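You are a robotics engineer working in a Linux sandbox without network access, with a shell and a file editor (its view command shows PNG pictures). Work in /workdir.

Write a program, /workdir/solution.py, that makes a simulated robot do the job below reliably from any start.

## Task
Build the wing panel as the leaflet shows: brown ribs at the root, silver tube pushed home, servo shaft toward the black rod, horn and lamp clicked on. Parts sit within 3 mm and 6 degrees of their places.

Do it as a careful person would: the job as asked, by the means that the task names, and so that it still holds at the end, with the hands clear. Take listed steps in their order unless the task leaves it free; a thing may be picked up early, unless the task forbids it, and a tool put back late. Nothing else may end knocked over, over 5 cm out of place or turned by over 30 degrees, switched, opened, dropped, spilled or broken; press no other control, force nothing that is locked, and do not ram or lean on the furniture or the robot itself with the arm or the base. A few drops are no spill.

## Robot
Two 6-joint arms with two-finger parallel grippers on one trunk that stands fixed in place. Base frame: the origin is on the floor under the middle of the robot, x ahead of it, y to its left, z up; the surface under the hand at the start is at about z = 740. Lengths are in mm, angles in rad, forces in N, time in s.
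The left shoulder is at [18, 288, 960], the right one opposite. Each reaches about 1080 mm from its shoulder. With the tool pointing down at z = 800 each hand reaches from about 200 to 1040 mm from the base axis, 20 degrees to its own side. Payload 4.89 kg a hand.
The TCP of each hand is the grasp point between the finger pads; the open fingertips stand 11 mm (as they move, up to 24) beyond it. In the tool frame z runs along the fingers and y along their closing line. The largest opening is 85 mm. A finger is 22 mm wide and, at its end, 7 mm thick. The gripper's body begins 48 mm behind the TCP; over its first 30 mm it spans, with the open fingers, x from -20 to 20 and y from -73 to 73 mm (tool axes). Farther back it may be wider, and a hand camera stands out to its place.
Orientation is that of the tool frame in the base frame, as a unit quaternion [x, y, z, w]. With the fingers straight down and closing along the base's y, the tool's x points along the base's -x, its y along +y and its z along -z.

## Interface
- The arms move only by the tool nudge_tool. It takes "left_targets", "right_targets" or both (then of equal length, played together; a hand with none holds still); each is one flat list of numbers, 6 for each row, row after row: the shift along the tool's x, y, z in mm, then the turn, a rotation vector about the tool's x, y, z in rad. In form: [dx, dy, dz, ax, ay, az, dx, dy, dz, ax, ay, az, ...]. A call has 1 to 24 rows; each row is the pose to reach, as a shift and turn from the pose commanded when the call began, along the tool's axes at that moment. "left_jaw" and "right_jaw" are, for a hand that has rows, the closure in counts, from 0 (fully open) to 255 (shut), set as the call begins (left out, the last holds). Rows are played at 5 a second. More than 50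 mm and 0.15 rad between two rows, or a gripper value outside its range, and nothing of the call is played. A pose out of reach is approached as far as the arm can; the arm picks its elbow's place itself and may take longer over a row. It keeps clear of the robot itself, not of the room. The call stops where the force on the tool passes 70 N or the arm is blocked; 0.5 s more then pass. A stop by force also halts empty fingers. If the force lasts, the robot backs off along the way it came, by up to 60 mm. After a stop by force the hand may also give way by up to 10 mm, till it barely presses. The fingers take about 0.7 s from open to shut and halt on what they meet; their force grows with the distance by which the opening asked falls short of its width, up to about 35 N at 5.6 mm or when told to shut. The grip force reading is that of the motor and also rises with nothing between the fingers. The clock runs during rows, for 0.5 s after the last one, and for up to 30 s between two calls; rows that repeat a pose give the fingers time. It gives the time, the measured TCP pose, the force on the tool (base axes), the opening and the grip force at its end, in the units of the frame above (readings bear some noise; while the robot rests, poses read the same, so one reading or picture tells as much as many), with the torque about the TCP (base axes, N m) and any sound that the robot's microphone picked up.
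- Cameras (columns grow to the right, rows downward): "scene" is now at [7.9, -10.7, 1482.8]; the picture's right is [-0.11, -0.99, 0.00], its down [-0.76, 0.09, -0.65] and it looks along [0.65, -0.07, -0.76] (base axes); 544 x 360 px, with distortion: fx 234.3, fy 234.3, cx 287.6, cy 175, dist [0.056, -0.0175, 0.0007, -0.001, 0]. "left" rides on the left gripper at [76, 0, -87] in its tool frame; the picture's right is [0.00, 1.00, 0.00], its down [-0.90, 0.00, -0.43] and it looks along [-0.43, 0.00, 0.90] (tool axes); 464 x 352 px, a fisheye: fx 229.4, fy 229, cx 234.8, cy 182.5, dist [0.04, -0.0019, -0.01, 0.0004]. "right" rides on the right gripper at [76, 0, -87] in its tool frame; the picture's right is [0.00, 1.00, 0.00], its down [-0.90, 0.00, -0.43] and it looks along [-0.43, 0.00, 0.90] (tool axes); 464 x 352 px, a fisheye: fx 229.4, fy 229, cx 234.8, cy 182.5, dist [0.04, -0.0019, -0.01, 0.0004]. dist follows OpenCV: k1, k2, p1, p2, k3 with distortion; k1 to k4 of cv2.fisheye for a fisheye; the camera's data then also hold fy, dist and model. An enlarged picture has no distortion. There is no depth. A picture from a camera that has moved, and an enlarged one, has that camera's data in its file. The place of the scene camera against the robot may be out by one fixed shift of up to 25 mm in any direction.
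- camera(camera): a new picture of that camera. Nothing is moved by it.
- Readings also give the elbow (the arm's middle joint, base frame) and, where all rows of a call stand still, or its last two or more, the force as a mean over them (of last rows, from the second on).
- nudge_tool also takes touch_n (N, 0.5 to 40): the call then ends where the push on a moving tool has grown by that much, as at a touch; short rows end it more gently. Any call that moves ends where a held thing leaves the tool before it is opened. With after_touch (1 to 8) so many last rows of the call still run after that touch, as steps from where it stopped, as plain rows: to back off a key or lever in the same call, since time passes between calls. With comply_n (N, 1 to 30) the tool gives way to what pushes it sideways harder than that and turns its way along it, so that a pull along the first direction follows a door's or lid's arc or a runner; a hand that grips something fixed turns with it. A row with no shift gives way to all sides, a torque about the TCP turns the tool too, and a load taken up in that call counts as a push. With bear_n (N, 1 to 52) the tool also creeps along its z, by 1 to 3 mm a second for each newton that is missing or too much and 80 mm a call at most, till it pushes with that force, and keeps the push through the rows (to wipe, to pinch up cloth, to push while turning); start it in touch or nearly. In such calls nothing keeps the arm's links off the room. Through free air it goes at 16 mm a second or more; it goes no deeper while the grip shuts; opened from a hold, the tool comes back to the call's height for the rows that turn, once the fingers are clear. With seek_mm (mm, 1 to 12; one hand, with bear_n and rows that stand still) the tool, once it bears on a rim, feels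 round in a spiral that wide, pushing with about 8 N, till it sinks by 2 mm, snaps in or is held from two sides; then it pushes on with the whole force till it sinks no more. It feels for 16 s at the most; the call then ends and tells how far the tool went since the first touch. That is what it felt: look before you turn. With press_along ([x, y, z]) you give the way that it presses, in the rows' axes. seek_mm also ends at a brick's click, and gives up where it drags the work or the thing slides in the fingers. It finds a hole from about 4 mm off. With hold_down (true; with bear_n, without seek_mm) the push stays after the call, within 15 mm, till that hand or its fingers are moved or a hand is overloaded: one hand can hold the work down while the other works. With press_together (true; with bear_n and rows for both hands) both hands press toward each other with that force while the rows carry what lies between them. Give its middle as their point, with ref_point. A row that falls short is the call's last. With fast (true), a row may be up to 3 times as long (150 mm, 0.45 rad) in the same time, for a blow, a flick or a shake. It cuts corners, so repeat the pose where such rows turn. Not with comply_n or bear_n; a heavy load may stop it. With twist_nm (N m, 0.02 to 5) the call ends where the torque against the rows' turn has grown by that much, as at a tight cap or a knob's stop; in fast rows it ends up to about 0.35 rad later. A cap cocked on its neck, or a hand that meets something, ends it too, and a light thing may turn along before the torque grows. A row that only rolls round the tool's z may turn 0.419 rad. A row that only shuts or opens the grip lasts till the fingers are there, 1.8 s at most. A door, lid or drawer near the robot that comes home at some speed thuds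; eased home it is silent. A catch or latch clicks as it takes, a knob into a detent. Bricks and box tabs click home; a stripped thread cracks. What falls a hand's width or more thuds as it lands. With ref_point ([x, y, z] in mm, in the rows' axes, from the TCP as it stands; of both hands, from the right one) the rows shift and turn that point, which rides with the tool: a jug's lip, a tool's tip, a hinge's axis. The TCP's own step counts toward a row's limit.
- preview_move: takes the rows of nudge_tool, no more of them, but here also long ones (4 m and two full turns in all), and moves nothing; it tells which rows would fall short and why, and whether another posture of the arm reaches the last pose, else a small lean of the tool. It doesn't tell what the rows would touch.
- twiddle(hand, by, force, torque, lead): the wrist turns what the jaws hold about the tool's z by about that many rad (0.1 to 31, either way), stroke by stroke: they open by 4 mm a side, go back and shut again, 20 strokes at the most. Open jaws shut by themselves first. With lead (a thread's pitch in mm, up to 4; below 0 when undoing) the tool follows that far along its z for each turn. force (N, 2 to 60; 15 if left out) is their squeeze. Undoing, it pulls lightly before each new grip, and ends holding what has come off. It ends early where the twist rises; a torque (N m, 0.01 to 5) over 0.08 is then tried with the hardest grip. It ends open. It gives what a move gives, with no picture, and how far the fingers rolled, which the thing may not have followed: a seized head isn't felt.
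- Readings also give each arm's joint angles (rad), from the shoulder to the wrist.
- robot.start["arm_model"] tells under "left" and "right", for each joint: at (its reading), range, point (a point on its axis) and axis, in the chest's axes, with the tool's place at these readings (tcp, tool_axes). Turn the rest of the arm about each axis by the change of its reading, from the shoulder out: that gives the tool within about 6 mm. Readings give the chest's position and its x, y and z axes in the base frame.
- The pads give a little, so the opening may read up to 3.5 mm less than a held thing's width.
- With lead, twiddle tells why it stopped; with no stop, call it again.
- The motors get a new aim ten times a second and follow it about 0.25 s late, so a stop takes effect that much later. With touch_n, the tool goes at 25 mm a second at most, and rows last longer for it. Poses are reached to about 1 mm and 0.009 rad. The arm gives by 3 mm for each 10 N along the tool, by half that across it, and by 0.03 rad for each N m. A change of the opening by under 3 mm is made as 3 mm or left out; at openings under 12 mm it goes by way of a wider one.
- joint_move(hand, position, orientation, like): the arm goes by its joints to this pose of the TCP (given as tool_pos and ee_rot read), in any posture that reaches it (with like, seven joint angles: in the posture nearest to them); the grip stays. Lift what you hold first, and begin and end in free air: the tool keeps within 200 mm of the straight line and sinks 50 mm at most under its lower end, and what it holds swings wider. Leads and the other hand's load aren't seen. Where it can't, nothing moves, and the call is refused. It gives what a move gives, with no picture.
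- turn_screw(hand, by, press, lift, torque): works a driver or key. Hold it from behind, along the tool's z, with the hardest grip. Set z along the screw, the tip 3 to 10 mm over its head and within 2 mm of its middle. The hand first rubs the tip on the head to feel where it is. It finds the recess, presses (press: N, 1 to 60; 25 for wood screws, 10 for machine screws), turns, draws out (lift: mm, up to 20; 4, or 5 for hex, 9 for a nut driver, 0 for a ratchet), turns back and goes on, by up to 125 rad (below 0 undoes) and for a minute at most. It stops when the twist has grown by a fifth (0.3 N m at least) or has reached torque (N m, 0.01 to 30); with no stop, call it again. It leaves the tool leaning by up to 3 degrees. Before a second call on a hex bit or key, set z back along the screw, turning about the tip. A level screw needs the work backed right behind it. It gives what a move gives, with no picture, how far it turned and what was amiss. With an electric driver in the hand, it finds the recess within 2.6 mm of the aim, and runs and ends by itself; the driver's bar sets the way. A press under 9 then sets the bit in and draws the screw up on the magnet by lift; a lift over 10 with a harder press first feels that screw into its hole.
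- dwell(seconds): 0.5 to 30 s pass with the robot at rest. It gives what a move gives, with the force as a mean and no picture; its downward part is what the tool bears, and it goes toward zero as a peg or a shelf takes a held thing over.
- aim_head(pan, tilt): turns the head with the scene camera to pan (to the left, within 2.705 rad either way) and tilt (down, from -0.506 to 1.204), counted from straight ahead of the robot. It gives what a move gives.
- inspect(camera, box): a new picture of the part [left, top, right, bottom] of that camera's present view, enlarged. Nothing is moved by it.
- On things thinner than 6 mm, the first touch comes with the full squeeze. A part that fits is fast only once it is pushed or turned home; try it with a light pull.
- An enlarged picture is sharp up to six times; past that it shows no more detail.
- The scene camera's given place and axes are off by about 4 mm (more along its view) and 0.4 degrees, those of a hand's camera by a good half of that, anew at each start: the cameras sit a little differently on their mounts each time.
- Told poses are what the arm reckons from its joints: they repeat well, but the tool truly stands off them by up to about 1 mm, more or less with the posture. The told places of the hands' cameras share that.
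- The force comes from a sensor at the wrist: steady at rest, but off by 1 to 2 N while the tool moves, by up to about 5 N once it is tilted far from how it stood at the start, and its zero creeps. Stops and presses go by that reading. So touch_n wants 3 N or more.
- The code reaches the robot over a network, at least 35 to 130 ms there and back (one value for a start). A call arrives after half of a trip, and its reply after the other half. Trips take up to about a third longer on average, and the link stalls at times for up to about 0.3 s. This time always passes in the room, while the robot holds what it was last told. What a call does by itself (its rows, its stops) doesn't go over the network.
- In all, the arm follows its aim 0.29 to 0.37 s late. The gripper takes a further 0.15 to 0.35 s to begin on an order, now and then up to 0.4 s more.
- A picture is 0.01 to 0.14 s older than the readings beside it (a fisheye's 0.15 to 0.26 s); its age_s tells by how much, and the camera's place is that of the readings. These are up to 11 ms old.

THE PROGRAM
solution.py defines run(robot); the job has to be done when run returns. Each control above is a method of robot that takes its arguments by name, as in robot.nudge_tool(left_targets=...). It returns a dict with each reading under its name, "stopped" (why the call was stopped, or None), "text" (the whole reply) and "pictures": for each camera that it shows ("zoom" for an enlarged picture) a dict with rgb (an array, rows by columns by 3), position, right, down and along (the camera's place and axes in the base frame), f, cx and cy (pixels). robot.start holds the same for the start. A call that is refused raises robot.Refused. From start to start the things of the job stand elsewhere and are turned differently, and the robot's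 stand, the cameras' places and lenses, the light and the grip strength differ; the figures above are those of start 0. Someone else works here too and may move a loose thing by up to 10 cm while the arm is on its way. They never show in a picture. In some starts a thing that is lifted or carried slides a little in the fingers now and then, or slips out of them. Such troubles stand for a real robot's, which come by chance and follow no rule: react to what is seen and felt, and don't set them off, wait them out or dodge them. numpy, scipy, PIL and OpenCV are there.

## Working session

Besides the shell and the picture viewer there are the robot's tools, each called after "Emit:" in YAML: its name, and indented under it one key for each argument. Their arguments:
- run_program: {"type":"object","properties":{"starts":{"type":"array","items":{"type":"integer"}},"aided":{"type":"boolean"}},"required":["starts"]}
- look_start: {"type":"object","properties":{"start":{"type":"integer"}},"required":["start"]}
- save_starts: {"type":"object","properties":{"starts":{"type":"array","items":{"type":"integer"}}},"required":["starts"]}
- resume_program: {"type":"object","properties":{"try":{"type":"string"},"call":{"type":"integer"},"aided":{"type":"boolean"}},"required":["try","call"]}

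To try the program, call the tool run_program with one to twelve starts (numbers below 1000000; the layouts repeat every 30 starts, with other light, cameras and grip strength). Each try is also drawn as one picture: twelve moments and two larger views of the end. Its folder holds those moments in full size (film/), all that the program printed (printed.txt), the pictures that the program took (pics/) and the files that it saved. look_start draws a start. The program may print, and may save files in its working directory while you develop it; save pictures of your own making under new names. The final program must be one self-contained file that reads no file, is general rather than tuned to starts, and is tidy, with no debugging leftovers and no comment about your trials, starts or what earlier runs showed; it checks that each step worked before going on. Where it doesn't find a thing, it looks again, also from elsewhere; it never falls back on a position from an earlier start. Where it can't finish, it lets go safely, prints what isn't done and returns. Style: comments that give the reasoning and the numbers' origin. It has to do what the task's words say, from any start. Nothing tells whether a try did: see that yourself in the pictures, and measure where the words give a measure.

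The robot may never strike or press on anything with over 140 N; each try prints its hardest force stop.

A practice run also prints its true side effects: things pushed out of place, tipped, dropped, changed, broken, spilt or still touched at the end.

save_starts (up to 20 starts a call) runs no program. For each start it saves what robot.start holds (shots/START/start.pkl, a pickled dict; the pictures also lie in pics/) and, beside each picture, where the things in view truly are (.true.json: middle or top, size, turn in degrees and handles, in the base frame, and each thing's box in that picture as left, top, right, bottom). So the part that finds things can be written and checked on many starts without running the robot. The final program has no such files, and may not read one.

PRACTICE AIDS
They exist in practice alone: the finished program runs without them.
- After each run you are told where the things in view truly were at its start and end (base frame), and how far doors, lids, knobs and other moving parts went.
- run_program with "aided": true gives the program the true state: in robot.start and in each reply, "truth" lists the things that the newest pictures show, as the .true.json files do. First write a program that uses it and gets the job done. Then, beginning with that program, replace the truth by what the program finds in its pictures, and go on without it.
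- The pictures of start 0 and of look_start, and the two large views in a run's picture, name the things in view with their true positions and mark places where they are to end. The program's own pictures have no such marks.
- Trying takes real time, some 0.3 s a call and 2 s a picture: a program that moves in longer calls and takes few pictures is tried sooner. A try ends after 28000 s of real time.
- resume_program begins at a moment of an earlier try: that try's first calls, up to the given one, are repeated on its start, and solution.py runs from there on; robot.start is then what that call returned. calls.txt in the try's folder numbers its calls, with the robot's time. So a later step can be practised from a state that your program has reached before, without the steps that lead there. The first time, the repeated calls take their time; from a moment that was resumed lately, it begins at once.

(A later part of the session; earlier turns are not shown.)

```bash
cd /workdir; cat dev/src/50_job.py dev/src/55_plan.py
```

```text
# ------------------------------------------------------------------------------------------------- bench

WORK_AREA = ((-290, 320), (-800, 480))      # where the kit may lie, round the jig


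def around(shape, pose, margin):
    """The corners of a box round the posed shape, to aim a camera at."""
    return carry(pose, box(*zip(shape.low - margin, shape.high + margin)))


@dataclass(eq=False)
class Thing:
    shape: Shape
    pose: np.ndarray = None     # None while nobody knows where it is
    kind: Kind = None           # None for what is not a part of the wing
    placed: bool = False
    trace: np.ndarray = None    # where it was last, before it went missing
    snags: int = 0              # how often there was no way to take it

    def lose(self, trace):
        self.pose, self.trace = None, trace


class Bench:
    """The robot's knowledge of what lies where on the table."""

    def __init__(self, robot):
        self.link = Link(robot)
        self.head = Head(self.link)
        self.arms = self.left, self.right = Arm(self.link, 'left'), Arm(self.link, 'right')
        self.jig = Thing(JIG, np.eye(4))
        self.things = [self.jig]
        self.overview = None    # the latest panorama
        self.failed_grips = []  # poses of the tool at which taking a part went wrong

    def partner(self, arm):
        return self.left if arm is self.right else self.right

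    def others(self, *but):
        return [thing for thing in self.things if thing.pose is not None and thing not in but]

    def blockers(self, *but):
        return [(thing.shape, thing.pose, 0.3) for thing in self.others(*but)]

    def matcher(self, part, pictures):
        return Matcher(pictures, part.shape, part.kind.colour, self.blockers(part))

    def room(self, shape, pose, *but, enough=12.0):
        """The least room between a posed shape and the table or anything on it."""
        room = min(enough, shape.bottom(pose))
        for thing in self.others(*but):
            room = thing.shape.gap(shape, inv(thing.pose) @ pose, room)
        return room

    def find_jig(self):
        """Finds the jig with the head and makes it the frame of all places."""
        for arm in self.arms:
            self.park(arm)
        for y in (0, 350, -350):
            self.head.aim((700, y, 0))
            region = ((400, 1000), (y - 450, y + 450))
            wide = self.head.look(box(*region, (0,)))
            for guess in sightings(wide, COMBS, 'blue', region, most=2, swing=0.5):
                pose = self.fit_jig(self.head.look(around(JIG, guess, 30)), guess, 30)
                if pose is not None:
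                    for camera in (self.head, *self.arms):
                        camera.jig = camera.jig @ pose
                    self.head.aim((-20, -160, 0))
                    return
        raise Trouble('the jig was not found')

    @staticmethod
    def fit_jig(picture, guess, doubt):
        """The jig's pose in a picture that shows most of it, if it is within the doubt of the guess."""
        x, y, _ = carry(guess, COMBS.middle)
        region = ((x - doubt, x + doubt), (y - doubt, y + doubt))
        combs, whole = Matcher([picture], COMBS, 'blue'), Matcher([picture], JIG, 'blue')
        for pose in sightings(picture, COMBS, 'blue', region, frame(yaw=untwist(guess)[5]), 1, 0.08):
            pose = combs.search(pose, (15, 15, 25, 0, 0, 0.03))
            pose = whole.refine(pose, (FREE, FREE, FREE, 0.002, 0.002, FREE), reaches=(4, 2, 1, 1))
            if combs.support(pose) > SEEN:
                return pose
        return None

    def calibrate(self, arm):
        """Finds how the camera sits on the gripper and where this arm reckons the jig to be.

        Turning and leaning the hand between the views tells the two apart."""
        y = -170 + 100 * arm.side
        self.park(self.partner(arm))
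        arm.move(frame(70, y, 250) @ DOWN, 20)
        pose = self.fit_jig(arm.look(around(JIG, np.eye(4), 40)), np.eye(4), 45)
        if pose is None:
            raise Trouble(f'the {arm.name} hand does not see the jig')
        arm.jig = arm.jig @ pose
        views = []
        for yaw, lean in ((-1.3, 0.1), (0, -0.35), (0, 0.3), (1.3, 0.1)):
            arm.move(arm.pulled_in(frame(20, y, 125, yaw) @ DOWN @ turn(y=lean) @ frame(x=-45)))
            picture = arm.look(box((-45, 125), (y - 85, y + 85), (BED,)))
            combs, whole = Matcher([picture], COMBS, 'blue'), Matcher([picture], JIG, 'blue')
            pose = combs.search(np.eye(4), (9, 9, 6, 0, 0, 0.012))
            pose = whole.refine(pose, (5, 5, 5, 0.01, 0.01, 0.01), reaches=(2, 1, 0.5, 0.5))
            if combs.support(pose) > SEEN:
                views.append((picture, Edges(picture, JIG, pose, most=60).points, pose))
        if len(views) < 3:
            raise Trouble(f'the {arm.name} hand does not see the jig')

        def misfit(v):
            errors = [v / (20, 20, 20, 0.002, 0.002, 0.02, 3, 3, 3, 0.005, 0.005, 0.005)]
            for picture, points, pose in views:
                expected = picture.pose @ inv(twist(v[6:])) @ inv(picture.pose) @ twist(v[:6])
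                error = (picture.pixels(points, expected) - picture.pixels(points, pose))
                errors.append((error / picture.scale(points)[:, None]).ravel() / 0.3)
            return np.concatenate(errors)

        solution = least_squares(misfit, np.zeros(12), x_scale=[1, 1, 1, 0.003, 0.003, 0.003] * 2).x
        arm.jig, arm.mount = arm.jig @ twist(solution[:6]), twist(solution[6:])

    def panorama(self):
        """The whole work area as the head sees it with both arms out of the way."""
        for arm in self.arms:
            self.park(arm)
        self.overview = self.head.panorama(box(*WORK_AREA, (0,)))
        self.anchor(self.head, [self.overview])
        self.overview.keep_to_table()
        return self.overview

    def anchor(self, camera, pictures):
        """Takes the error of the camera's told pose out, by what the first picture shows of the jig."""
        middle = pictures[0].ground(np.array(pictures[0].rgb.shape[1::-1]) / 2, BED)[0].clip(JIG.low, JIG.high)
        matcher = Matcher(pictures[:1], JIG, 'blue', self.blockers(self.jig), frame(*middle))
        seen, pose = matcher.confirm(np.eye(4), (1, 1, 1, 1e-5, 1e-5, 0.004), (5, 5, 3, 0, 0, 0))
        if seen < 0.15:
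            return
        camera.jig = camera.jig @ pose
        for picture in pictures:
            picture.pose = inv(pose) @ picture.pose
            picture.blockers = [(shape, inv(pose) @ where, margin) for shape, where, margin in picture.blockers]
        if camera in self.arms and camera.held:
            camera.held.pose = camera.load

    def survey(self):
        """Finds the leaflet, the rack and every part, each in what the ones before leave unexplained."""
        picture = self.panorama()

        def add(shape, pose, kind=None):
            self.things.append(Thing(shape, pose, kind))
            if pose is not None:
                picture.cover(shape, pose)
            return self.things[-1]

        def best(shape, colour, height):
            fits = [Matcher([picture], shape, colour, self.blockers()).recognise(guess, 0.03)
                    for guess in sightings(picture, shape, colour, WORK_AREA, frame(z=height), 3)]
            seen, pose = max(fits, key=lambda fit: fit[0], default=(0, None))
            return pose if seen > 0.2 else None

        picture.cover(JIG, np.eye(4))
        for foot in sightings(picture, LEAFLET_FOOT, 'paper', ((140, 420), (-500, 200)), most=1, swing=0.6):
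            add(LEAFLET, Matcher([picture], LEAFLET, 'paper').search(foot, (25, 25, 0, 0, 0, 0.05)))
        rack = best(FULL_RACK, 'wood', 0)
        if rack is None:
            raise Trouble('the rack of ribs was not found')
        add(RACK, rack)
        paleness = [Matcher([picture], RIB, 'balsa').support(rack @ slot) for slot in RACK_SLOTS]
        for slot, rank in zip(RACK_SLOTS, np.argsort(np.argsort(paleness))):
            add(RIB, rack @ slot, BROWN_RIB if rank < 3 else BALSA_RIB)
        for kinds, tray in (((SPRUCE_SPAR,) * 3, SPAR_TRAY), ((EDGE_STRIP, CARBON_ROD, SILVER_TUBE), LONG_TRAY)):
            parts = [add(kind.shape, best(kind.shape, kind.colour, kind.shelf), kind) for kind in kinds]
            if all(part.pose is not None for part in parts):
                # The tray lies under the middle of its parts; the trailing edge shows which way round.
                x, y, _ = np.median([part.pose[:3, 3] for part in parts], axis=0)
                add(tray, frame(x, y, 0, untwist(parts[0].pose)[5]))
        for kind in (WING_TIP, SERVO_MOUNT, RED_LAMP, SERVO_HORN, AILERON_SERVO):
            add(kind.shape, best(kind.shape, kind.colour, 0), kind)

    def spots(self, part):
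        """Where to look for a missing part: at patches of its colour in the overview that nothing explains, the
        nearer to its trace and to its size the sooner; then at the trace; then all over the table."""
        trace = np.zeros(3) if part.trace is None else carry(part.trace, part.shape.middle) * (1, 1, 0)
        patches = cv2.morphologyEx((self.overview.evidence > 0.4).astype(np.uint8), cv2.MORPH_OPEN, np.ones((3, 3)))
        count, groups = cv2.connectedComponents(cv2.dilate(patches, np.ones((15, 15))))
        outline = norm(part.shape.skin[1], axis=1).sum() / 4
        found = []
        for group in range(1, count):
            pixels = np.argwhere((groups == group) & (patches > 0))[:, ::-1]
            spot = self.overview.ground(pixels.mean(0), 15)[0]
            share = len(pixels) / self.overview.scale(spot) ** 2 / outline
            if share > 0.08:
                found.append((abs(math.log(share)) + norm(spot - trace) / 150, spot))
        log('   spots', [(round(c, 1), s[:2].round()) for c, s in sorted(found, key=lambda patch: patch[0])[:6]])  #DEV
        sweep = product(*(np.linspace(low + 90, high - 90, round((high - low) / 200)) for low, high in WORK_AREA), (0,))
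        return [*(spot for _, spot in sorted(found, key=lambda patch: patch[0])[:3]), trace,
                *sorted(map(np.array, sweep), key=lambda spot: norm(spot - trace))]

    def guesses(self, part):
        """Poses at which a missing part may be, from the head's overview and two hand views of each spot."""
        colour, size = part.kind.colour, min(part.shape.radius, 110)
        self.panorama().weigh(colour, self.blockers(part))
        for spot in self.spots(part):
            arm = self.left if spot[1] > -300 else self.right
            pictures = [self.overview]
            for y in (-65, 65):
                # From here the spot lies midway between the fingers and the edge of the picture.
                tool = arm.pulled_in(frame(spot[0] + 35, spot[1] + y, 95 + 0.8 * size) @ DOWN)
                while self.room(gripper(85), tool, part) < 12:
                    tool = arm.pulled_in(raised(tool, 15))
                self.travel(arm, tool, 85)
                pictures.append(arm.look(spot * (1, 1, 0) + box(*[(-size - 45, size + 45)] * 2, (0, 40))))
                if y < 0:
                    self.anchor(arm, pictures[-1:])
                pictures[-1].weigh(colour, self.blockers(part))
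            seen, pose = self.matcher(part, pictures).discover(spot)
            log('   discover', spot.round(), round(seen, 2), None if pose is None else (carry(pose, part.shape.middle), pose[:3, 0], pose[:3, 2]), 'call', self.link.robot.n)  #DEV
            show('discover', pictures, [(part.shape, np.eye(4) if pose is None else pose, self.blockers(part))], colour, spot, self.left.jig)  #DEV
            if seen > 0.25:
                yield part.kind.plain(pose)

    def park(self, arm):
        goal = inv(arm.jig) @ arm.parking
        if norm((arm.tool - goal)[:3, 3]) > 30:
            arm.move(arm.pulled_in(raised(arm.tool, max(0, 130 - arm.tool[2, 3]))))
            arm.move(goal)

    def travel(self, arm, goal, opening=None, room=10.0):
        """Takes the hand, and what it holds, up, across and down to the goal, as low as keeps that room."""
        if not self.partner(arm).held:
            self.park(self.partner(arm))
        loads = [(gripper(round(max(arm.width, opening or 0))), np.eye(4))]
        loads += [(arm.held.shape, inv(arm.grip.tool))] if arm.held else []
        start = arm.tool

        def clear(legs):
            poses = [pose for a, b in zip(legs, legs[1:]) for pose in [a] + arm.path(a, b, 20)]
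            return all(arm.posture(pose).spare > 0 and self.room(shape, pose @ offset, arm.held, enough=room) >= room
                       for pose in poses for shape, offset in loads)

        for height, detour in product(range(80, 280, 15), (False, True)):
            ends = [arm.pulled_in(raised(pose, max(0, height - pose[2, 3]))) for pose in (start, goal)]
            # The detour keeps to the front of the table, where a long part can turn clear of the leaflet.
            legs = [ends[0], *(frame(min(0, -50 - pose[0, 3])) @ pose for pose in ends if detour), ends[1]]
            if clear(legs):
                break
        else:
            raise Trouble(f'there is no clear way for the {arm.name} arm')
        if norm(legs[0] - start) > 2:
            arm.move(legs[0])
        arm.resync()
        for before, pose in zip(legs, (*legs[1:], goal)):
            if norm(pose - before) > 0.01 or opening:
                arm.move(pose, opening)


# ---------------------------------------------------------------------------------------------- planning

STEEPEST = 0.97     # the greatest lean of the tool; beyond it the gripper's body comes down to the table
PLAYS = (10, 6)     # mm by which the fingers open wider than a part: as a rule, and where it is cramped


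@dataclass
class Hold:
    """An arm with its grip on a part."""
    arm: Arm
    grip: Grip
    pose: np.ndarray    # the part's, turned to the likeness that the grip refers to
    cost: float = 0.0
    play: float = PLAYS[0]

    @property
    def tool(self):
        return self.pose @ self.grip.tool

    @property
    def opening(self):
        """Never under 12 mm, which the fingers reach only by way of a wider one."""
        return max(self.grip.width + self.play, 12.5)

    def backed(self, distance):
        return self.tool @ frame(z=-distance)


class Planner(Bench):
    """Works out how a part gets from where it lies to its target: at once, by way of the other hand, or by way of
    a better rest on the table."""

    def holds(self, part, pose, choices, arms):
        """The ways in which one of the arms can come in and hold the part at that pose, the best first."""
        queue = []
        for likeness, grip in product(part.kind.likenesses, choices):
            tool = pose @ likeness @ grip.tool
            lean = slant(tool @ DOWN)
            if lean < STEEPEST and gripper(round(grip.width)).bottom(tool) > 0.4:
                for rank, arm in enumerate(arms):
                    if arm.reaches(tool) and arm.reaches(raised(tool, 45)):
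                        cost = grip.cost + 4 * lean + arm.strain(tool) + 0.5 * rank + 2 * self.failures(tool)
                        queue.append((cost, len(queue), False, Hold(arm, grip, pose @ likeness, cost)))
        # The room round the fingers is slow to work out, so it is done only as a hold comes to the top.
        heapq.heapify(queue)
        while queue:
            cost, number, checked, hold = heapq.heappop(queue)
            if checked:
                yield hold
                continue
            for rank, hold.play in enumerate(PLAYS):
                room = self.finger_room(part, hold)
                if room > 0.4:
                    hold.cost = cost + 3 - room + 1.5 * rank
                    heapq.heappush(queue, (hold.cost, number, True, hold))
                    break

    def failures(self, tool):
        return sum(norm((tool - failed)[:3, 3]) < 4 for failed in self.failed_grips)

    def finger_room(self, part, hold):
        """The least room, up to 3 mm, round the gripper as it comes in and closes."""
        fingers = gripper(round(hold.opening))
        room = min(3.0, gripper(round(hold.grip.width)).bottom(hold.tool))
        for tool in map(hold.backed, (0, 12, 30, 55)):
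            if room > 0:
                room = part.shape.gap(fingers, inv(hold.pose) @ tool, room)
            if room > 0:
                room = self.room(fingers, tool, part, enough=room)
        return room

    def standoff(self, hold, least):
        """The tool's pose on its way in, at that distance or as much more as keeps it clear of all."""
        fingers = gripper(round(hold.opening))
        return next((tool for tool in map(hold.backed, range(least, 90, 5)) if self.room(fingers, tool) > 8),
                    hold.backed(max(least, 60)))

    def seating(self, part, take, target):
        """The hold with which the part, so taken, goes onto the target; or None."""
        return next(self.holds(part, target, [take.grip] * take.grip.fitting, [take.arm]), None)

    def handover(self, part, take, seatings):
        """The hold in mid-air with which the other hand takes the part over, for one of its seatings; or None."""
        giver, taker = take.arm, self.partner(take.arm)
        for seating, likeness in product(seatings[taker], part.kind.likenesses):
            grip = replace(seating.grip, tool=likeness @ seating.grip.tool)
            tools = take.grip.tool, grip.tool
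            # The wrists, 242 mm behind the TCPs, are bulky and need to be well apart.
            apart = carry(tools[0], (0, 0, -242)) - carry(tools[1], (0, 0, -242))
            hands = gripper(round(take.opening)), gripper(round(grip.width + PLAYS[0]))
            if norm(apart) < 280 or any(
                    hands[0].gap(hands[1], frame(z=first) @ inv(tools[0]) @ tools[1] @ frame(z=-second), 5) < 5
                    for first, second in ((0, 0), (0, 20), (0, 45), (20, 0), (45, 0))):
                continue
            # The tools meet in a V in front of the robot, each leaning to its own side.
            up = -unit(tools[0][:3, 2] + tools[1][:3, 2])
            leftward = unit(apart - up * (apart @ up)) * giver.side
            meeting = np.eye(4)
            meeting[:3, :3] = np.cross(leftward, up), leftward, up
            meeting = meeting @ frame(*-np.mean([carry(tool, (0, 0, 20)) for tool in tools], axis=0))
            for height, yaw in product((90, 130, 190), (0, -0.3, 0.3, -0.6, 0.6)):
                pose = inv(taker.jig) @ frame(470, 0, TABLE + height, yaw) @ meeting
                if (all(arm.reaches(pose @ tool) and slant(pose @ tool @ DOWN) < 1.7
                        and self.room(hand, pose @ tool, part, enough=25) >= 25
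                        for arm, tool, hand in zip((giver, taker), tools, hands))
                        and self.room(part.shape, pose, part, enough=30) >= 30):
                    return Hold(taker, grip, pose, seating.cost + abs(yaw))
        return None

    def seatings(self, part, target):
        return {arm: list(islice(self.holds(part, target, part.kind.fitting_grips, [arm]), 40)) for arm in self.arms}

    def free_places(self, part, rest, near):
        """Poses of the part, resting so, on bare mat; those near the point first."""
        footprint = carry(rest, part.shape.corners)
        footprint = box(*np.linspace(footprint.min(0) - 20, footprint.max(0) + 20, 7).T[:2], (0,))
        spots = sorted(box(*(range(low, high, 30) for low, high in WORK_AREA), (0,)), key=lambda spot: norm(spot - near))
        places = twist([(*spot, 0, 0, yaw) for spot in spots for yaw in ALL_ROUND[::3]])
        bare = sample(self.overview.layers('mat'), self.overview.pixels(footprint, places))[..., 3].min(1) > 0.3
        return (place @ rest for place in places[bare] if self.room(part.shape, raised(place @ rest, 15), part) >= 12)

    def stopover(self, part, take, target=None):
        """The hold with which the part, so taken, is laid on a free place; or None.

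        With a target, the part must lie more upright there, or else be fit to go straight to the target."""
        here = carry(take.pose, part.shape.middle)
        near = (here if target is None else (here + target[:3, 3]) / 2) * (1, 1, 0)
        for rest, likeness in product(part.kind.rests, part.kind.likenesses):
            if target is not None and slant(rest) > max(slant(take.pose) - 0.5, 0.01):
                continue
            # Where the fingers reach below the part, it is let fall the last few mm.
            tool = rest @ likeness @ take.grip.tool
            fall = max(0.0, 1.5 - gripper(round(take.grip.width)).bottom(tool))
            if slant(tool @ DOWN) > STEEPEST or fall > 11:
                continue
            for place in islice(self.free_places(part, rest, near), 60):
                hold = next(self.holds(part, raised(place, fall), [take.grip], [take.arm]), None)
                if hold and (target is None or slant(rest) > 0.01 or self.direct(part, place, target, self.arms)):
                    return replace(hold, cost=hold.cost + fall / 3)
        return None

    @staticmethod
    def best_take(takes, onward):
        """The take for which the worse of it and of the step that follows is best; or None."""
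        best, least = None, FREE
        for take in takes:
            if take.cost >= least:
                break
            step = onward(take)
            if step and max(take.cost, step.cost) < least:
                best, least = take, max(take.cost, step.cost)
        return best

    def direct(self, part, pose, target, arms):
        return self.best_take(self.holds(part, pose, part.kind.fitting_grips, arms),
                              lambda take: self.seating(part, take, target))

    def choose_take(self, part, target, arms):
        """The best way for one of the arms to take the part on its way to the target; or None."""
        take = self.direct(part, part.pose, target, arms)
        if take is None and part.shape.radius > 50:
            seatings = self.seatings(part, target)
            take = self.best_take(self.holds(part, part.pose, part.kind.grips, arms),
                                  lambda take: self.handover(part, take, seatings))
        return take or self.best_take(self.holds(part, part.pose, part.kind.grips, arms),
                                      lambda take: self.stopover(part, take, target))

    def drag_way(self, part):
        """For a part that the fingers can't get round: the arm, the pose of its shut fingers on top of the part,
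        and the shortest way along the table to where they can; or None."""
        shape, start, fingers = part.shape, part.pose, gripper(0)
        heading = math.atan2(start[1, 0], start[0, 0])
        squeeze = min(0.0, self.room(shape, raised(start, 1), part)) - 0.7
        points = carry(start, np.vstack([shape.skin[0], shape.points]))
        tools = []
        for share, yaw in product((0, -0.25, 0.25, -0.5, 0.5), ALL_ROUND[::6]):
            middle = carry(start, shape.balance[0] + (share * shape.high[0], 0, 0))
            top = points[norm((points - middle)[:, :2], axis=1) < 10, 2].max()
            tools.append(frame(*middle[:2], top + fingertip(0), heading + yaw) @ DOWN)
        for distance, angle in product((15, 30, 50, 80, 120), heading + ALL_ROUND[::2]):
            steps = np.outer(np.linspace(0, distance, 2 + distance // 8)[1:], (math.cos(angle), math.sin(angle), 0))
            if any(self.room(shape, shifted(start, step + UP), part) < squeeze for step in steps):
                continue
            goal = shape.settle(shifted(start, steps[-1]))
            goal = goal if self.room(shape, raised(goal, 1), part) > 0 else shifted(start, steps[-1])
            pushes = ((arm, tool, steps[-1]) for tool, arm in product(tools, self.arms)
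                      if all(arm.reaches(shifted(tool, step)) and self.room(fingers, shifted(tool, step), part) > 1.5
                             for step in (0 * UP, 30 * UP, *steps)))
            push = next(pushes, None)
            if push and any(take.cost < 7 for take in islice(self.holds(part, goal, part.kind.grips, self.arms), 1)):
                return push
        return None
```

```bash
cd /workdir; cat dev/src/60_build.py
```

```text
# ---------------------------------------------------------------------------------------------- building

@dataclass
class Seat:
    """A place of the wing and the kind of part that belongs there."""
    name: str
    kind: Kind
    pose: np.ndarray        # in the frame of the base
    entry: float            # mm from the first touch to home
    base: 'Seat' = None     # the seat of the part that it goes on; None for the jig
    clicks: bool = False
    way: tuple = (0, 0, 1)          # out of the seat
    legs: tuple = ((-3.5, 1.5),)    # of the way in: down to what distance from home, and by steps of what length
    part: Thing = None

    @property
    def target(self):
        return (self.base.part.pose if self.base else np.eye(4)) @ self.pose


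def leaflet_steps():
    """The seats in the leaflet's order."""
    spanwise = math.pi / 2
    tip = Seat('wing tip', WING_TIP, frame(25, TIP_SLOT, BED), 9.4)
    mount = Seat('servo mount', SERVO_MOUNT, frame(30, -215, 45.6), 12.4)
    servo = Seat('servo', AILERON_SERVO, frame(z=-6.2), 18.6, mount)
    return [Seat('lower spar', SPRUCE_SPAR, frame(0, -164, BED, spanwise), 7.3),
            *(Seat(f'rib {number}', BROWN_RIB if number <= 3 else BALSA_RIB, frame(25, y, BED), 9.4)
              for number, y in enumerate(SLOTS, 1)),
            tip,
            Seat('front top spar', SPRUCE_SPAR, frame(0, -163.6, 52, spanwise), 6),
            Seat('rear top spar', SPRUCE_SPAR, frame(60, -163.6, 44.3, spanwise), 7),
            Seat('trailing edge', EDGE_STRIP, frame(122.6, -157, BED, -spanwise), 7),
            Seat('black rod', CARBON_ROD, frame(-46, -163.6, 45.2, spanwise), 7.5),
            # The tube creeps into each of the three holes, as a rib is easily pushed over, and ends at the fourth rib.
            Seat('silver tube', SILVER_TUBE, frame(22, -40.5, 40, spanwise), 135, way=(0, 1, 0),
                 legs=((129, 0.8), (92, 4), (84, 0.8), (47, 4), (39, 0.8), (4, 4), (-0.5, 1))),
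            mount, servo,
            Seat('lamp', RED_LAMP, frame(-0.8, 2, 28.1), 6.1, tip, True),
            Seat('horn', SERVO_HORN, frame(SHAFT, 0, 29.6), 4.8, servo, True)]


TOP_SPARS = Shape([box((-5, 5), (-339, 11), (52, 58)), box((55, 65), (-339, 11), (44.3, 50.3))])
RUBS = ((0, 0), (1, 0), (-1, 0), (0, 1), (0, -1), (2, 0), (-2, 0))     # mm; the seats are tightest along x


class Builder(Planner):
    def __init__(self, robot):
        super().__init__(robot)
        self.seats = leaflet_steps()

    def arms_for(self, part):
        """The left arm reaches the whole jig with ease, so it comes first unless the part lies to the right of it."""
        return self.arms if part.pose[1, 3] > -330 else self.arms[::-1]

    def sight(self, part, target, arms, loyalty):
        """Looks at the part from where a hand will take it; gives that hand, or None if the part isn't there."""
        shape, pictures = part.shape, []
        take = self.choose_take(part, target, arms)
        if take:
            arm, part.pose, opening, views = take.arm, take.pose, take.opening, [self.standoff(take, 60)]
        else:
            arm, opening = arms[0], 40
            views = [frame(*carry(part.pose, shape.middle)[:2], shape.top(part.pose) + 70) @ DOWN]
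        if shape.radius > 100:
            # Only an end shows how a long part lies lengthwise.
            along = (inv(part.pose) @ views[0])[0, 3]
            views.insert(0, shifted(views[0], part.pose[:3, 0] * (math.copysign(shape.high[0] - 35, along) - along)))
        for view in views:
            self.travel(arm, arm.pulled_in(view), opening)
            pictures.append(arm.look(around(shape, part.pose, 20)))
        _, pose = self.matcher(part, pictures).recognise(part.pose, loyalty)
        seen = min(self.matcher(part, [picture]).support(pose) for picture in pictures)
        log('   sight', untwist(inv(part.pose) @ pose) * DEG, round(seen, 2))  #DEV
        show('sight', pictures, [(shape, pose, self.blockers(part))], part.kind.colour, part.pose, loyalty)  #DEV
        if seen < SEEN:
            part.lose(part.pose)
            return None
        part.pose = pose
        return arm

    def find(self, part, target):
        """Goes from guess to guess until a hand sees the part; gives that hand."""
        # From above, a rib or the trailing edge hardly shows which way round it is; the head saw that from the side.
        if part.pose is not None:
            loyalty = 0.3 if part.shape in (RIB, STRIP) or slant(part.pose) > 0.1 else 0.04
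            if arm := self.sight(part, target, self.arms_for(part), loyalty):
                return arm
        for part.pose in self.guesses(part):
            if arm := self.sight(part, target, self.arms_for(part), 0.3):
                return arm
        raise Trouble(f'the {part.kind.name} was not found')

    def grasp(self, part, hold):
        """Goes in from the standoff and closes the fingers on the part."""
        arm, tool = hold.arm, hold.tool
        log('   grasp', arm.name, carry(hold.grip.tool, hold.grip.contact[:3, 3]), 'dir', hold.grip.tool[:3, 2], 'w', round(hold.grip.width, 1), 'lean', round(slant(tool @ DOWN), 2), 'roll', round(arm.posture(tool).roll, 2), 'cost', round(hold.cost, 1), 'call', self.link.robot.n)  #DEV
        arm.feel(tool, 5, 4)
        miss = untwist(inv(tool) @ arm.tool)
        if norm(miss[:3]) > 2.4:
            self.failed_grips.append(tool)
            raise Trouble(f'the fingers met something on their way to the {part.kind.name}')
        arm.set_fingers(0)
        log('   closed', arm.width, 'miss', miss * DEG, 'force', arm.reading('wrist_force'))  #DEV
        if not max(1.5, hold.grip.width - 4.5) < arm.width < hold.grip.width + 2:
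            arm.set_fingers(hold.opening)
            self.failed_grips.append(tool)
            raise Trouble(f'the fingers did not close on the {part.kind.name}')
        # The fingers centre and align the part; only along their faces does it keep the offset that it had.
        arm.held, arm.grip = part, replace(hold.grip, tool=hold.grip.tool @ twist(miss * (1, 0, 1, 0, 1, 0)))
        part.pose = arm.load

    def release(self, hold):
        """Opens the fingers and backs them away."""
        arm = hold.arm
        arm.held.pose, arm.held = arm.load, None
        arm.set_fingers(hold.opening)
        arm.back_off(50)

    def clear_out(self, arm):
        """Lifts the hand off the work; a tube that is part way in the wing is first drawn out along itself."""
        if arm.held and arm.held.kind is SILVER_TUBE and any(
                TUBE.gap(rib.shape, inv(arm.load) @ rib.pose, 1) < 0 or rib.shape.hides(
                    carry(inv(rib.pose) @ arm.load, [(-92, 0, 4)]), carry(inv(rib.pose) @ arm.load, (92, 0, 4)), -1)[0]
                for rib in self.others(arm.held) if rib.placed and rib.kind is BROWN_RIB):
            depth = SLOTS[0] + 20 - carry(arm.load, TUBE.corners)[:, 1].min()
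            outward = arm.load[:3, 0] * np.sign(arm.load[1, 0])
            arm.feel(shifted(arm.tool, outward * depth), 8, 4)
        if arm.tool[2, 3] < 100:
            arm.move(arm.pulled_in(raised(arm.tool, 25)))

    def drag(self, part):
        """Draws the part to a freer place under a light push of the shut fingers."""
        push = self.drag_way(part)
        if push is None:
            part.snags += 1
            raise Trouble(f'the fingers cannot get at the {part.kind.name}')
        arm, tool, way = push
        log('   drag', arm.name, tool[:3, 3], way, 'call', self.link.robot.n)  #DEV
        self.travel(arm, raised(tool, max(12, part.shape.top(part.pose) + 30 - tool[2, 3])), 0)
        arm.feel(raised(tool, -4), 3, 2)
        part.lose(shifted(part.pose, way))
        poses = arm.path(arm.tool, shifted(arm.tool, way), 6)
        arm.follow(poses[:1] + poses, bear_n=5)
        log('   dragged', (arm.tool - tool)[:3, 3], arm.reading('wrist_force'), self.link.reply['stopped'])  #DEV

    def hand_over(self, giver, hold):
        """Takes the part to the meeting place, where the other hand looks at it and takes it over."""
        part, taker = giver.held, hold.arm
        self.travel(giver, hold.pose @ giver.grip.tool, room=15)
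        part.pose = hold.pose
        try:
            self.travel(taker, hold.backed(130), hold.opening)
            taker.move(hold.backed(60))
            giver.move(hold.pose @ giver.grip.tool)
            pictures = [arm.look(around(part.shape, part.pose, 15)) for arm in (taker, giver)]
            pictures[0].blockers.append(giver.body)
            pictures[1].blockers.append(taker.body)
            matcher = self.matcher(part, pictures).about(giver.grip.tool @ giver.grip.contact)
            seen, hold.pose = matcher.confirm(part.pose, (2, 2, 2, 0.03, 0.03, 0.02), (7, 4, 5, 0.1, 0.2, 0.05))
            log('   meeting', untwist(inv(part.pose) @ hold.pose) * DEG, round(seen, 2))  #DEV
            if seen < 0.2:
                raise Trouble(f'the {part.kind.name} is not seen in the fingers')
            taker.move(hold.backed(45))
            self.grasp(part, hold)
            self.release(Hold(giver, giver.grip, hold.pose))
        finally:
            idle = giver if taker.held else taker
            idle.back_off(90)
            self.park(idle)

    def lay_down(self, arm, target=None):
        """Lays the held part on a free place, if it can be in a way that helps toward the target."""
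        part = arm.held
        take = Hold(arm, arm.grip, arm.load)
        hold = self.stopover(part, take, target) or self.stopover(part, take)
        if hold:
            log('   lay down', untwist(hold.pose) * DEG, 'call', self.link.robot.n)  #DEV
            self.travel(arm, raised(hold.tool, 25))
        # With no such place, it is set down where it is.
        arm.feel(hold.tool if hold else raised(arm.tool, -part.shape.bottom(arm.load)), 4, 2.5)
        self.release(hold or take)
        part.lose(part.pose)

    def pictures_of(self, arm, part, target, near):
        """Pictures of a part at its seat, anchored to the jig by a wide one that takes in the near points."""
        pictures = [arm.look(near)]
        if part.shape.radius < 50:
            pictures.append(arm.look(np.vstack([around(part.shape, pose, 10) for pose in (part.pose, target)])))
        elif part.kind is SILVER_TUBE and arm.held:
            pictures.append(arm.look(carry(arm.tool, box((-25, 45), (-30, 30), (0, 40)))))
        self.anchor(arm, pictures)
        if part.shape.radius > 50:
            pictures.append(self.head.look(around(part.shape, part.pose, 20)))
            pictures[-1].blockers.append(arm.body)
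            self.anchor(self.head, pictures[-1:])
        return pictures

    def measure(self, arm, seat):
        """Sees how the held part sits in the fingers and where its seat is, both in the same pictures."""
        part, shape, colour = arm.held, arm.held.shape, arm.held.kind.colour
        part.pose = arm.load
        near = carry(arm.tool, box((-15, 110), (-60, 60), (20, 50)))
        if part.kind is SILVER_TUBE:
            near = box((-30, 80), (-10, 60), (BED, 55))
        pictures = self.pictures_of(arm, part, seat.target, near)
        if shape.radius < 50:
            pictures = pictures[1:]
        # A part can slide along the fingers' faces and pivot between them; the thin trailing edge can also roll.
        matcher = Matcher(pictures, shape, 'pale' if colour == 'white' else colour, self.blockers(part),
                          arm.grip.tool @ arm.grip.contact)
        spread = (7, 0, 5, 0.12 * (part.kind is EDGE_STRIP), min(0.25, 22 / shape.radius), 0)
        seen, pose = matcher.confirm(part.pose, (0.7, 0.4, 0.3, 0.005, 0.005, 0.01), spread)
        log('   held', untwist(inv(part.pose) @ pose) * DEG, round(seen, 2), 'jig', untwist(arm.jig)[:3], 'call', self.link.robot.n)  #DEV
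        if seen < 0.2:
            raise Trouble(f'the {part.kind.name} is not seen in the fingers')
        part.pose, arm.grip = pose, replace(arm.grip, tool=inv(pose) @ arm.tool)
        if seat.base:
            base = seat.base.part
            before = base.pose  #DEV
            base.pose = self.matcher(base, pictures).refine(base.pose, (1, 1, 0.2, 0.01, 0.01, 0.03))
            log('   base', untwist(inv(before) @ base.pose) * DEG)  #DEV
            show('base', pictures, [(base.shape, base.pose, self.blockers(base))])  #DEV
        elif seat.kind is SERVO_MOUNT:
            spars = [thing for thing in self.things if thing.kind is SPRUCE_SPAR]
            shift = Matcher(pictures, TOP_SPARS, 'spruce', self.blockers(*spars)).refine(
                np.eye(4), (1, 1e-3, 1e-3, 1e-5, 1e-5, 1e-5))
            log('   spars', untwist(shift))  #DEV
            seat.pose = frame(30 + shift[0, 3] - seat.pose[0, 3]) @ seat.pose

    def put(self, seat, hold):
        """Lowers the held part into its seat, or slides the tube in, and lets go."""
        arm, part, way = hold.arm, hold.arm.held, np.array(seat.way, float)
        likeness, is_tube = inv(seat.target) @ hold.pose, seat.kind is SILVER_TUBE
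        sideways = np.array([[1.0, 0, 0], np.cross(way, (1, 0, 0))])

        def tool_at(distance, shift=(0, 0)):
            return shifted(seat.target @ likeness @ arm.grip.tool, way * distance + shift @ sideways)

        def short():
            return (arm.tool - tool_at(0))[:3, 3] @ way

        def line_up(hover):
            """Measures and corrects until that changes little; gives the shift that is still called for."""
            for gap in (hover, 7, 7, 7):
                before = tool_at(seat.entry + gap)
                arm.move(before)
                self.measure(arm, seat)
                change = untwist(inv(before) @ tool_at(seat.entry + gap))
                if gap == 7 and norm(change[:3]) + part.shape.radius * norm(change[3:]) < 2.5:
                    break
            arm.move(tool_at(seat.entry + 3))
            # The arm turns by steps of 0.01 rad, which tells at the far end of the tube.
            tip = (-TUBE.high[0], 0, 4)
            return is_tube * sideways @ (carry(seat.target @ likeness, tip) - carry(arm.load, tip))

        def goes_home(aim, rubs):
            """Where it jams, the part is rubbed sideways under a light push; the tube is drawn back a little for it."""
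            for rub in rubs:
                if any(rub) or is_tube:
                    arm.move(tool_at(short() + (1.5 if is_tube else -1), aim + rub))
                for distance, step in seat.legs:
                    if distance < short() and arm.feel(tool_at(distance, aim + rub), 4 if is_tube else 5, step):
                        break
                log('   feel', aim + rub, untwist(inv(seat.target @ likeness) @ arm.load) * DEG, arm.reading('wrist_force'))  #DEV
                if short() < (3.2 if seat.clicks else 1.8):
                    return not seat.clicks or self.click(arm, tool_at(-12, rub))
            # That near home the part is in its guides; whether it sits right shows once the fingers are off it.
            return len(rubs) > 1 and short() < 4 and not seat.clicks

        # A long part that has pivoted in the fingers hangs much lower at one end.
        hover = 22 if part.shape.radius > 90 else 7
        self.travel(arm, tool_at(seat.entry + hover + 6), room=hover + 1)
        for rubs in (RUBS[:1], RUBS, RUBS):
            if goes_home(line_up(hover), rubs):
                self.release(hold)
                part.pose = seat.target
                return
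            arm.move(shifted(arm.tool, way * (seat.entry + hover - short())))
        raise Trouble(f'the {seat.name} does not go home')

    def click(self, arm, beyond):
        """Presses toward a pose beyond the seat, harder each time, until the part is heard to snap on."""
        self.link.heard = ''
        for force in (12, 18, 24, 30):
            arm.feel(beyond, force, 1.5)
            log('   press', force, arm.tool[:3, 3] - beyond[:3, 3] - 12 * UP, arm.reading('wrist_force'), self.link.heard)  #DEV
            if 'snap' in self.link.heard or 'click' in self.link.heard:
                return True
        return False

    def inspect(self, arm, part):
        """Sees how a part sits that has just been put in its seat."""
        tilt, target = min(0.15, 6 / part.shape.radius), part.pose
        pictures = self.pictures_of(arm, part, target, carry(arm.tool, box((-30, 110), (-60, 60), (70, 100))))
        seen, pose = self.matcher(part, pictures).confirm(target, (1, 1, 0.2, 0.005, 0.005, tilt / 8),
                                                          (6, 4, 6, 0.03, tilt, tilt))
        log('   placed', untwist(inv(target) @ pose) * DEG, round(seen, 2))  #DEV
        part.pose = pose
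        if seen < SEEN:
            part.lose(target)

    @staticmethod
    def at_home(part, seat):
        """Whether no corner of the part is more than the task's 3 mm from its place."""
        return part.pose is not None and any(
            norm(carry(part.pose @ likeness, part.shape.corners) - carry(seat.target, part.shape.corners), axis=1).max() < 3
            for likeness in part.kind.likenesses)

    def fetch(self, part, seat):
        """Finds and takes the part; gives the arm that holds it, or None if it needed no taking or only a drag."""
        arm = self.find(part, seat.target)
        if self.at_home(part, seat) and not seat.clicks:
            seat.part = part
            return None
        take = self.choose_take(part, seat.target, [arm])
        if take is None and self.choose_take(part, seat.target, [self.partner(arm)]):
            arm = self.sight(part, seat.target, [self.partner(arm)], 0.3)
            take = arm and self.choose_take(part, seat.target, [arm])
        if take:
            self.travel(arm, self.standoff(take, 15), take.opening, 5)
            self.grasp(part, take)
            self.clear_out(arm)
            return arm
        if arm:
            self.drag(part)
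        return None

    def deliver(self, arm, seat):
        """Takes the held part to its seat, or else one step nearer to that."""
        part = arm.held
        take = Hold(arm, arm.grip, arm.load)
        hold = self.seating(part, take, seat.target)
        if hold is None and part.shape.radius > 50:
            if meeting := self.handover(part, take, self.seatings(part, seat.target)):
                self.hand_over(arm, meeting)
                arm = meeting.arm
                hold = self.seating(part, replace(meeting, grip=arm.grip), seat.target)
        if hold is None:
            self.lay_down(arm, seat.target)
            return
        self.put(seat, hold)
        if not seat.clicks:
            self.inspect(arm, part)
        if self.at_home(part, seat):
            seat.part = part

    def free_hands(self):
        for arm in self.arms:
            self.clear_out(arm)
            if arm.held:
                self.lay_down(arm)

    def fit(self, seat):
        """Gets a part into the seat, with as many new beginnings as slips and moved parts call for."""
        loose = [thing for thing in self.things if thing.kind is seat.kind and not thing.placed]
        loose.sort(key=lambda thing: FREE if thing.pose is None else norm((thing.pose - seat.target)[:3, 3]))
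        for attempt in range(10):
            try:
                if attempt:
                    self.free_hands()
                # A part that is hemmed in may come free as the others of its kind are used.
                if arm := self.fetch(min(loose, key=lambda thing: thing.snags), seat):
                    self.deliver(arm, seat)
            except Trouble as trouble:
                print(f'{seat.name}: {trouble}')
            if seat.part:
                seat.part.placed = True
                return
        raise Trouble(f'the {seat.name} could not be fitted')

    def prepare(self):
        self.find_jig()
        self.survey()
        for thing in self.things:  #DEV
            log(thing.kind.name if thing.kind else '-', None if thing.pose is None else (untwist(thing.pose) * DEG)[[0, 1, 5]].round(), end='; ')  #DEV
        for arm in self.arms:
            self.calibrate(arm)

    def build(self):
        for seat in self.seats:
            if seat.part is None:
                log('==', seat.name, 'call', self.link.robot.n, 't', self.link.reply['clock']); snapshot(self)  #DEV
                self.fit(seat)

    def finish(self):
        """Leaves the hands empty and clear of the work, and tells what is not done."""
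        try:
            self.free_hands()
            for arm in self.arms:
                self.park(arm)
        except Trouble as trouble:
            print(trouble)
        missing = [seat.name for seat in self.seats if seat.part is None]
        print(f'Not done: {", ".join(missing)}.' if missing else 'The wing panel is built.')


def run(robot):
    builder = Builder(robot)
    try:
        builder.prepare()
        builder.build()
    except Trouble as trouble:
        print(trouble)
    finally:
        builder.finish()
```

```bash
cd /workdir; cat dev/ed.py dev/build.sh dev/hooks.py dev/cases.py; ls runs/021_start8 | head -50
```

```text
def sub(f,*pairs):
    p='/workdir/dev/src/'+f; s=open(p).read()
    for a,b in zip(pairs[::2],pairs[1::2]):
        if isinstance(a,tuple):
            i=s.index(a[0]); j=s.index(a[1],i) if a[1] else len(s); s=s[:i]+b+s[j:]
        else:
            assert a in s,(f,a); s=s.replace(a,b)
    open(p,'w').write(s)
#!/bin/bash
# [FAULTS="{...}"] build.sh [final | state-file]
cd /workdir
if [ "$1" = final ]; then cat dev/src/[0-9]*.py | grep -v '#DEV$' > solution.py; else cat dev/src/[0-9]*.py dev/hooks.py > solution.py
  if [ -n "$FAULTS" ]; then echo "_FAULTS.update($FAULTS)" >> solution.py; fi
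  if [ -n "$1" ]; then python -c "
import sys,zlib,base64,re
f=sys.argv[1]; print('_STATE=%r; _OFFSET[0]=%s'%(base64.b64encode(zlib.compress(open(f,'rb').read())).decode(),re.findall(r'state_(\d+)',f)[0]))" $1 >> solution.py; fi
fi
python -c "import ast;ast.parse(open('/workdir/solution.py').read())"


# ---- development only
import pickle as _pk, io as _io, base64 as _b64, zlib as _zl
np.set_printoptions(precision=2,suppress=True,linewidth=170,legacy='1.25')
def _pack(r):
    r=dict(r); r['pictures']={k:{**v,'rgb':None} for k,v in r.get('pictures',{}).items()}
    r.pop('arm_model',None); r['text']=r.get('text','')[:2500]; return r
class _Rec:
    def __init__(s,robot):
        s._r=robot; s.start=robot.start; s.Refused=robot.Refused; s._f=open('rec.pkl','wb'); s.n=0
        _pk.dump(('start',{},_pack(robot.start)),s._f)
    def __getattr__(s,name):
        def f(**k):
            s.n+=1
            r=getattr(s._r,name)(**k)
            _pk.dump((name,k,_pack(r)),s._f); s._f.flush(); return r
        return f
def _names():
    return {k:v for k,v in globals().items() if isinstance(v,(Shape,Kind)) or (isinstance(v,type) and v.__module__==Shape.__module__)}
def snapshot(builder):
    robot=builder.link.robot
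    if getattr(robot,'replay',False) is True: return
    builder.link.reply=_pack(builder.link.reply)
    for c in (builder.head,*builder.arms): c.data={**c.data,'rgb':None}
    o=builder.overview; builder.overview=(cv2.imencode('.jpg',cv2.resize(o.rgb,None,fx=.25,fy=.25,interpolation=cv2.INTER_AREA))[1],o.focal/4,o.centre/4,o.pose,o.mat)
    with open(f'state_{robot.n+_OFFSET[0]}.pkl','wb') as f: _pickler(f,robot).dump(builder)
    builder.overview=o
def restore(data,robot):
    names={**_names(),'robot':robot}
    class U(_pk.Unpickler):
        def persistent_load(s,k): return gripper(*k) if isinstance(k,tuple) else names[k]
    b=U(_io.BytesIO(data)).load()
    if isinstance(getattr(b,'overview',None),tuple): b.overview=Picture(cv2.imdecode(b.overview[0],1),*b.overview[1:4],b.overview[4]); b.overview.mat=MAT
    return b
_run=run; _OFFSET=[0]; _STATE=None
def run(robot):
    robot=robot if getattr(robot,'replay',False) is True else _Rec(robot)
    if _STATE:
        builder=restore(_zl.decompress(_b64.b64decode(_STATE)),robot)
        builder.link.reply={**builder.link.reply,**robot.start}
        Builder.prepare=lambda self:None
        Builder.__new__=lambda cls,*a:builder
        Builder.__init__=lambda self,*a:None
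    _run(robot)
DEG=np.array([1,1,1,57.3,57.3,57.3]); _shown=[0]; SHOW=[None]
_cases=[]
def _pickler(f,robot=None):
    ids={id(v):k for k,v in _names().items()}; ids[id(robot)]='robot'
    class P(_pk.Pickler):
        def persistent_id(s,o): return ids.get(id(o)) or getattr(o,'_key',None) if isinstance(o,Shape) else ids.get(id(o)) if o is not None else None
    return P(f)
_gripper=gripper
def gripper(*a):
    g=_gripper(*a); g._key=a; return g
_picture=Camera.picture
def _numbered(self,*a):
    p=_picture(self,*a); p.call=self.link.robot.n; p.mat=self.mat; return p
Camera.picture=_numbered
def show(tag,pictures,items,*extra):
    _shown[0]+=1
    if SHOW[0]: return SHOW[0](_shown[0],tag,pictures,items)
    if not _cases: _cases.append(open('cases.pkl','wb'))
    f=_io.BytesIO(); _pickler(f).dump((tag,[(p.call,p.focal,p.centre,p.pose,p.mat,p.blockers) for p in pictures],items,extra))
    _pk.dump(f.getvalue(),_cases[0]); _cases[0].flush()
_print=print; _log=[]
def log(*a,**k):
    # the long log goes to a file, so that the reply of a run stays short
    if _log==[]: _log.append(open('log.txt','w'))
    _print(*a,**k,file=_log[0],flush=True)
def print(*a,**k):
    log(*a,**k); _print(*a,**k)
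# fault injection: the fingers are opened for a moment somewhere along a carry
_FAULTS={}; _fault={'rng':None,'due':{}}
_grasp=Builder.grasp
def _faulty_grasp(self,part,hold):
    _grasp(self,part,hold)
    if _fault['rng'] is None: _fault['rng']=np.random.default_rng([_FAULTS.get('seed',0),int(abs(self.left.jig[1,3])*7)])
    rng=_fault['rng']; p=_FAULTS.get(part.kind.name,_FAULTS.get('all',0)); first=not hasattr(part,'_tried'); part._tried=True
    _fault['due'][hold.arm.name]=int(rng.integers(2,_FAULTS.get('rows',22))) if first and rng.random()<p else None
Builder.grasp=_faulty_grasp
_play=Arm.play
def _faulty_play(self,poses,opening=None,**o):
    due=_fault['due'].get(self.name)
    if due is None or not self.held or o: return _play(self,poses,opening,**o)
    if due>=len(poses):
        _fault['due'][self.name]-=len(poses); return _play(self,poses,opening,**o)
    _fault['due'][self.name]=None; log('   INJECT')
    if due>1: _play(self,poses[:due-1])
    _play(self,poses[max(due-1,0):due+2],self.width+12)
    _play(self,[self.tool],0); return _play(self,[self.tool])
Arm.play=_faulty_play
"""cases.py folder first last [cols] [scale] [tags]: draws the fits that a run made between those calls"""
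import sys; sys.path.insert(0,'/workdir/dev')
from rp import *
def cases(S,folder,first=0,last=1e9,tags=None):
    f=open(folder+'/cases.pkl','rb'); files=picfiles(folder)
    while True:
        try: tag,ps,items,extra=S.restore(pickle.load(f),None)
        except EOFError: return
        if not first<=ps[-1][0]<=last or (tags and tag not in tags): continue
        pictures=[]
        for call,focal,centre,pose,mat,bl in ps:
            p=S.Picture(cv2.imread(files[call])[:,:,::-1].copy(),focal,centre,pose,mat); p.blockers=bl; p.call=call; p.mat=mat; pictures.append(p)
        yield tag,pictures,items,extra
def name(S,sh): return next(k for k,v in vars(S).items() if v is sh)
if __name__=='__main__':
    S=devlib(); a=sys.argv; ims=[]; sc=float(a[5]) if len(a)>5 else 1
    for tag,pictures,items,extra in cases(S,a[1],int(a[2]),int(a[3]),a[6].split(',') if len(a)>6 else None):
        for p in pictures:
            im=None
            for (sh,T,bl),c in list(zip(items,((255,0,255),(0,255,255))))[::-1]: im=draw(S,p,sh,T,im,c,sc,bl)
            cv2.putText(im,f'{p.call} {tag}',(3,14),0,.5,(0,0,255),1); ims.append(im)
    tile(ims,int(a[4]) if len(a)>4 else 4)
calls.txt
cases.pkl
film
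film.png
log.txt
pics
printed.txt
rec.pkl
solution.py
state_118.pkl
state_142.pkl
state_167.pkl
state_191.pkl
state_215.pkl
state_239.pkl
state_265.pkl
state_299.pkl
state_331.pkl
state_365.pkl
state_38.pkl
state_555.pkl
state_680.pkl
state_70.pkl
state_707.pkl
state_733.pkl
state_759.pkl
state_94.pkl
```

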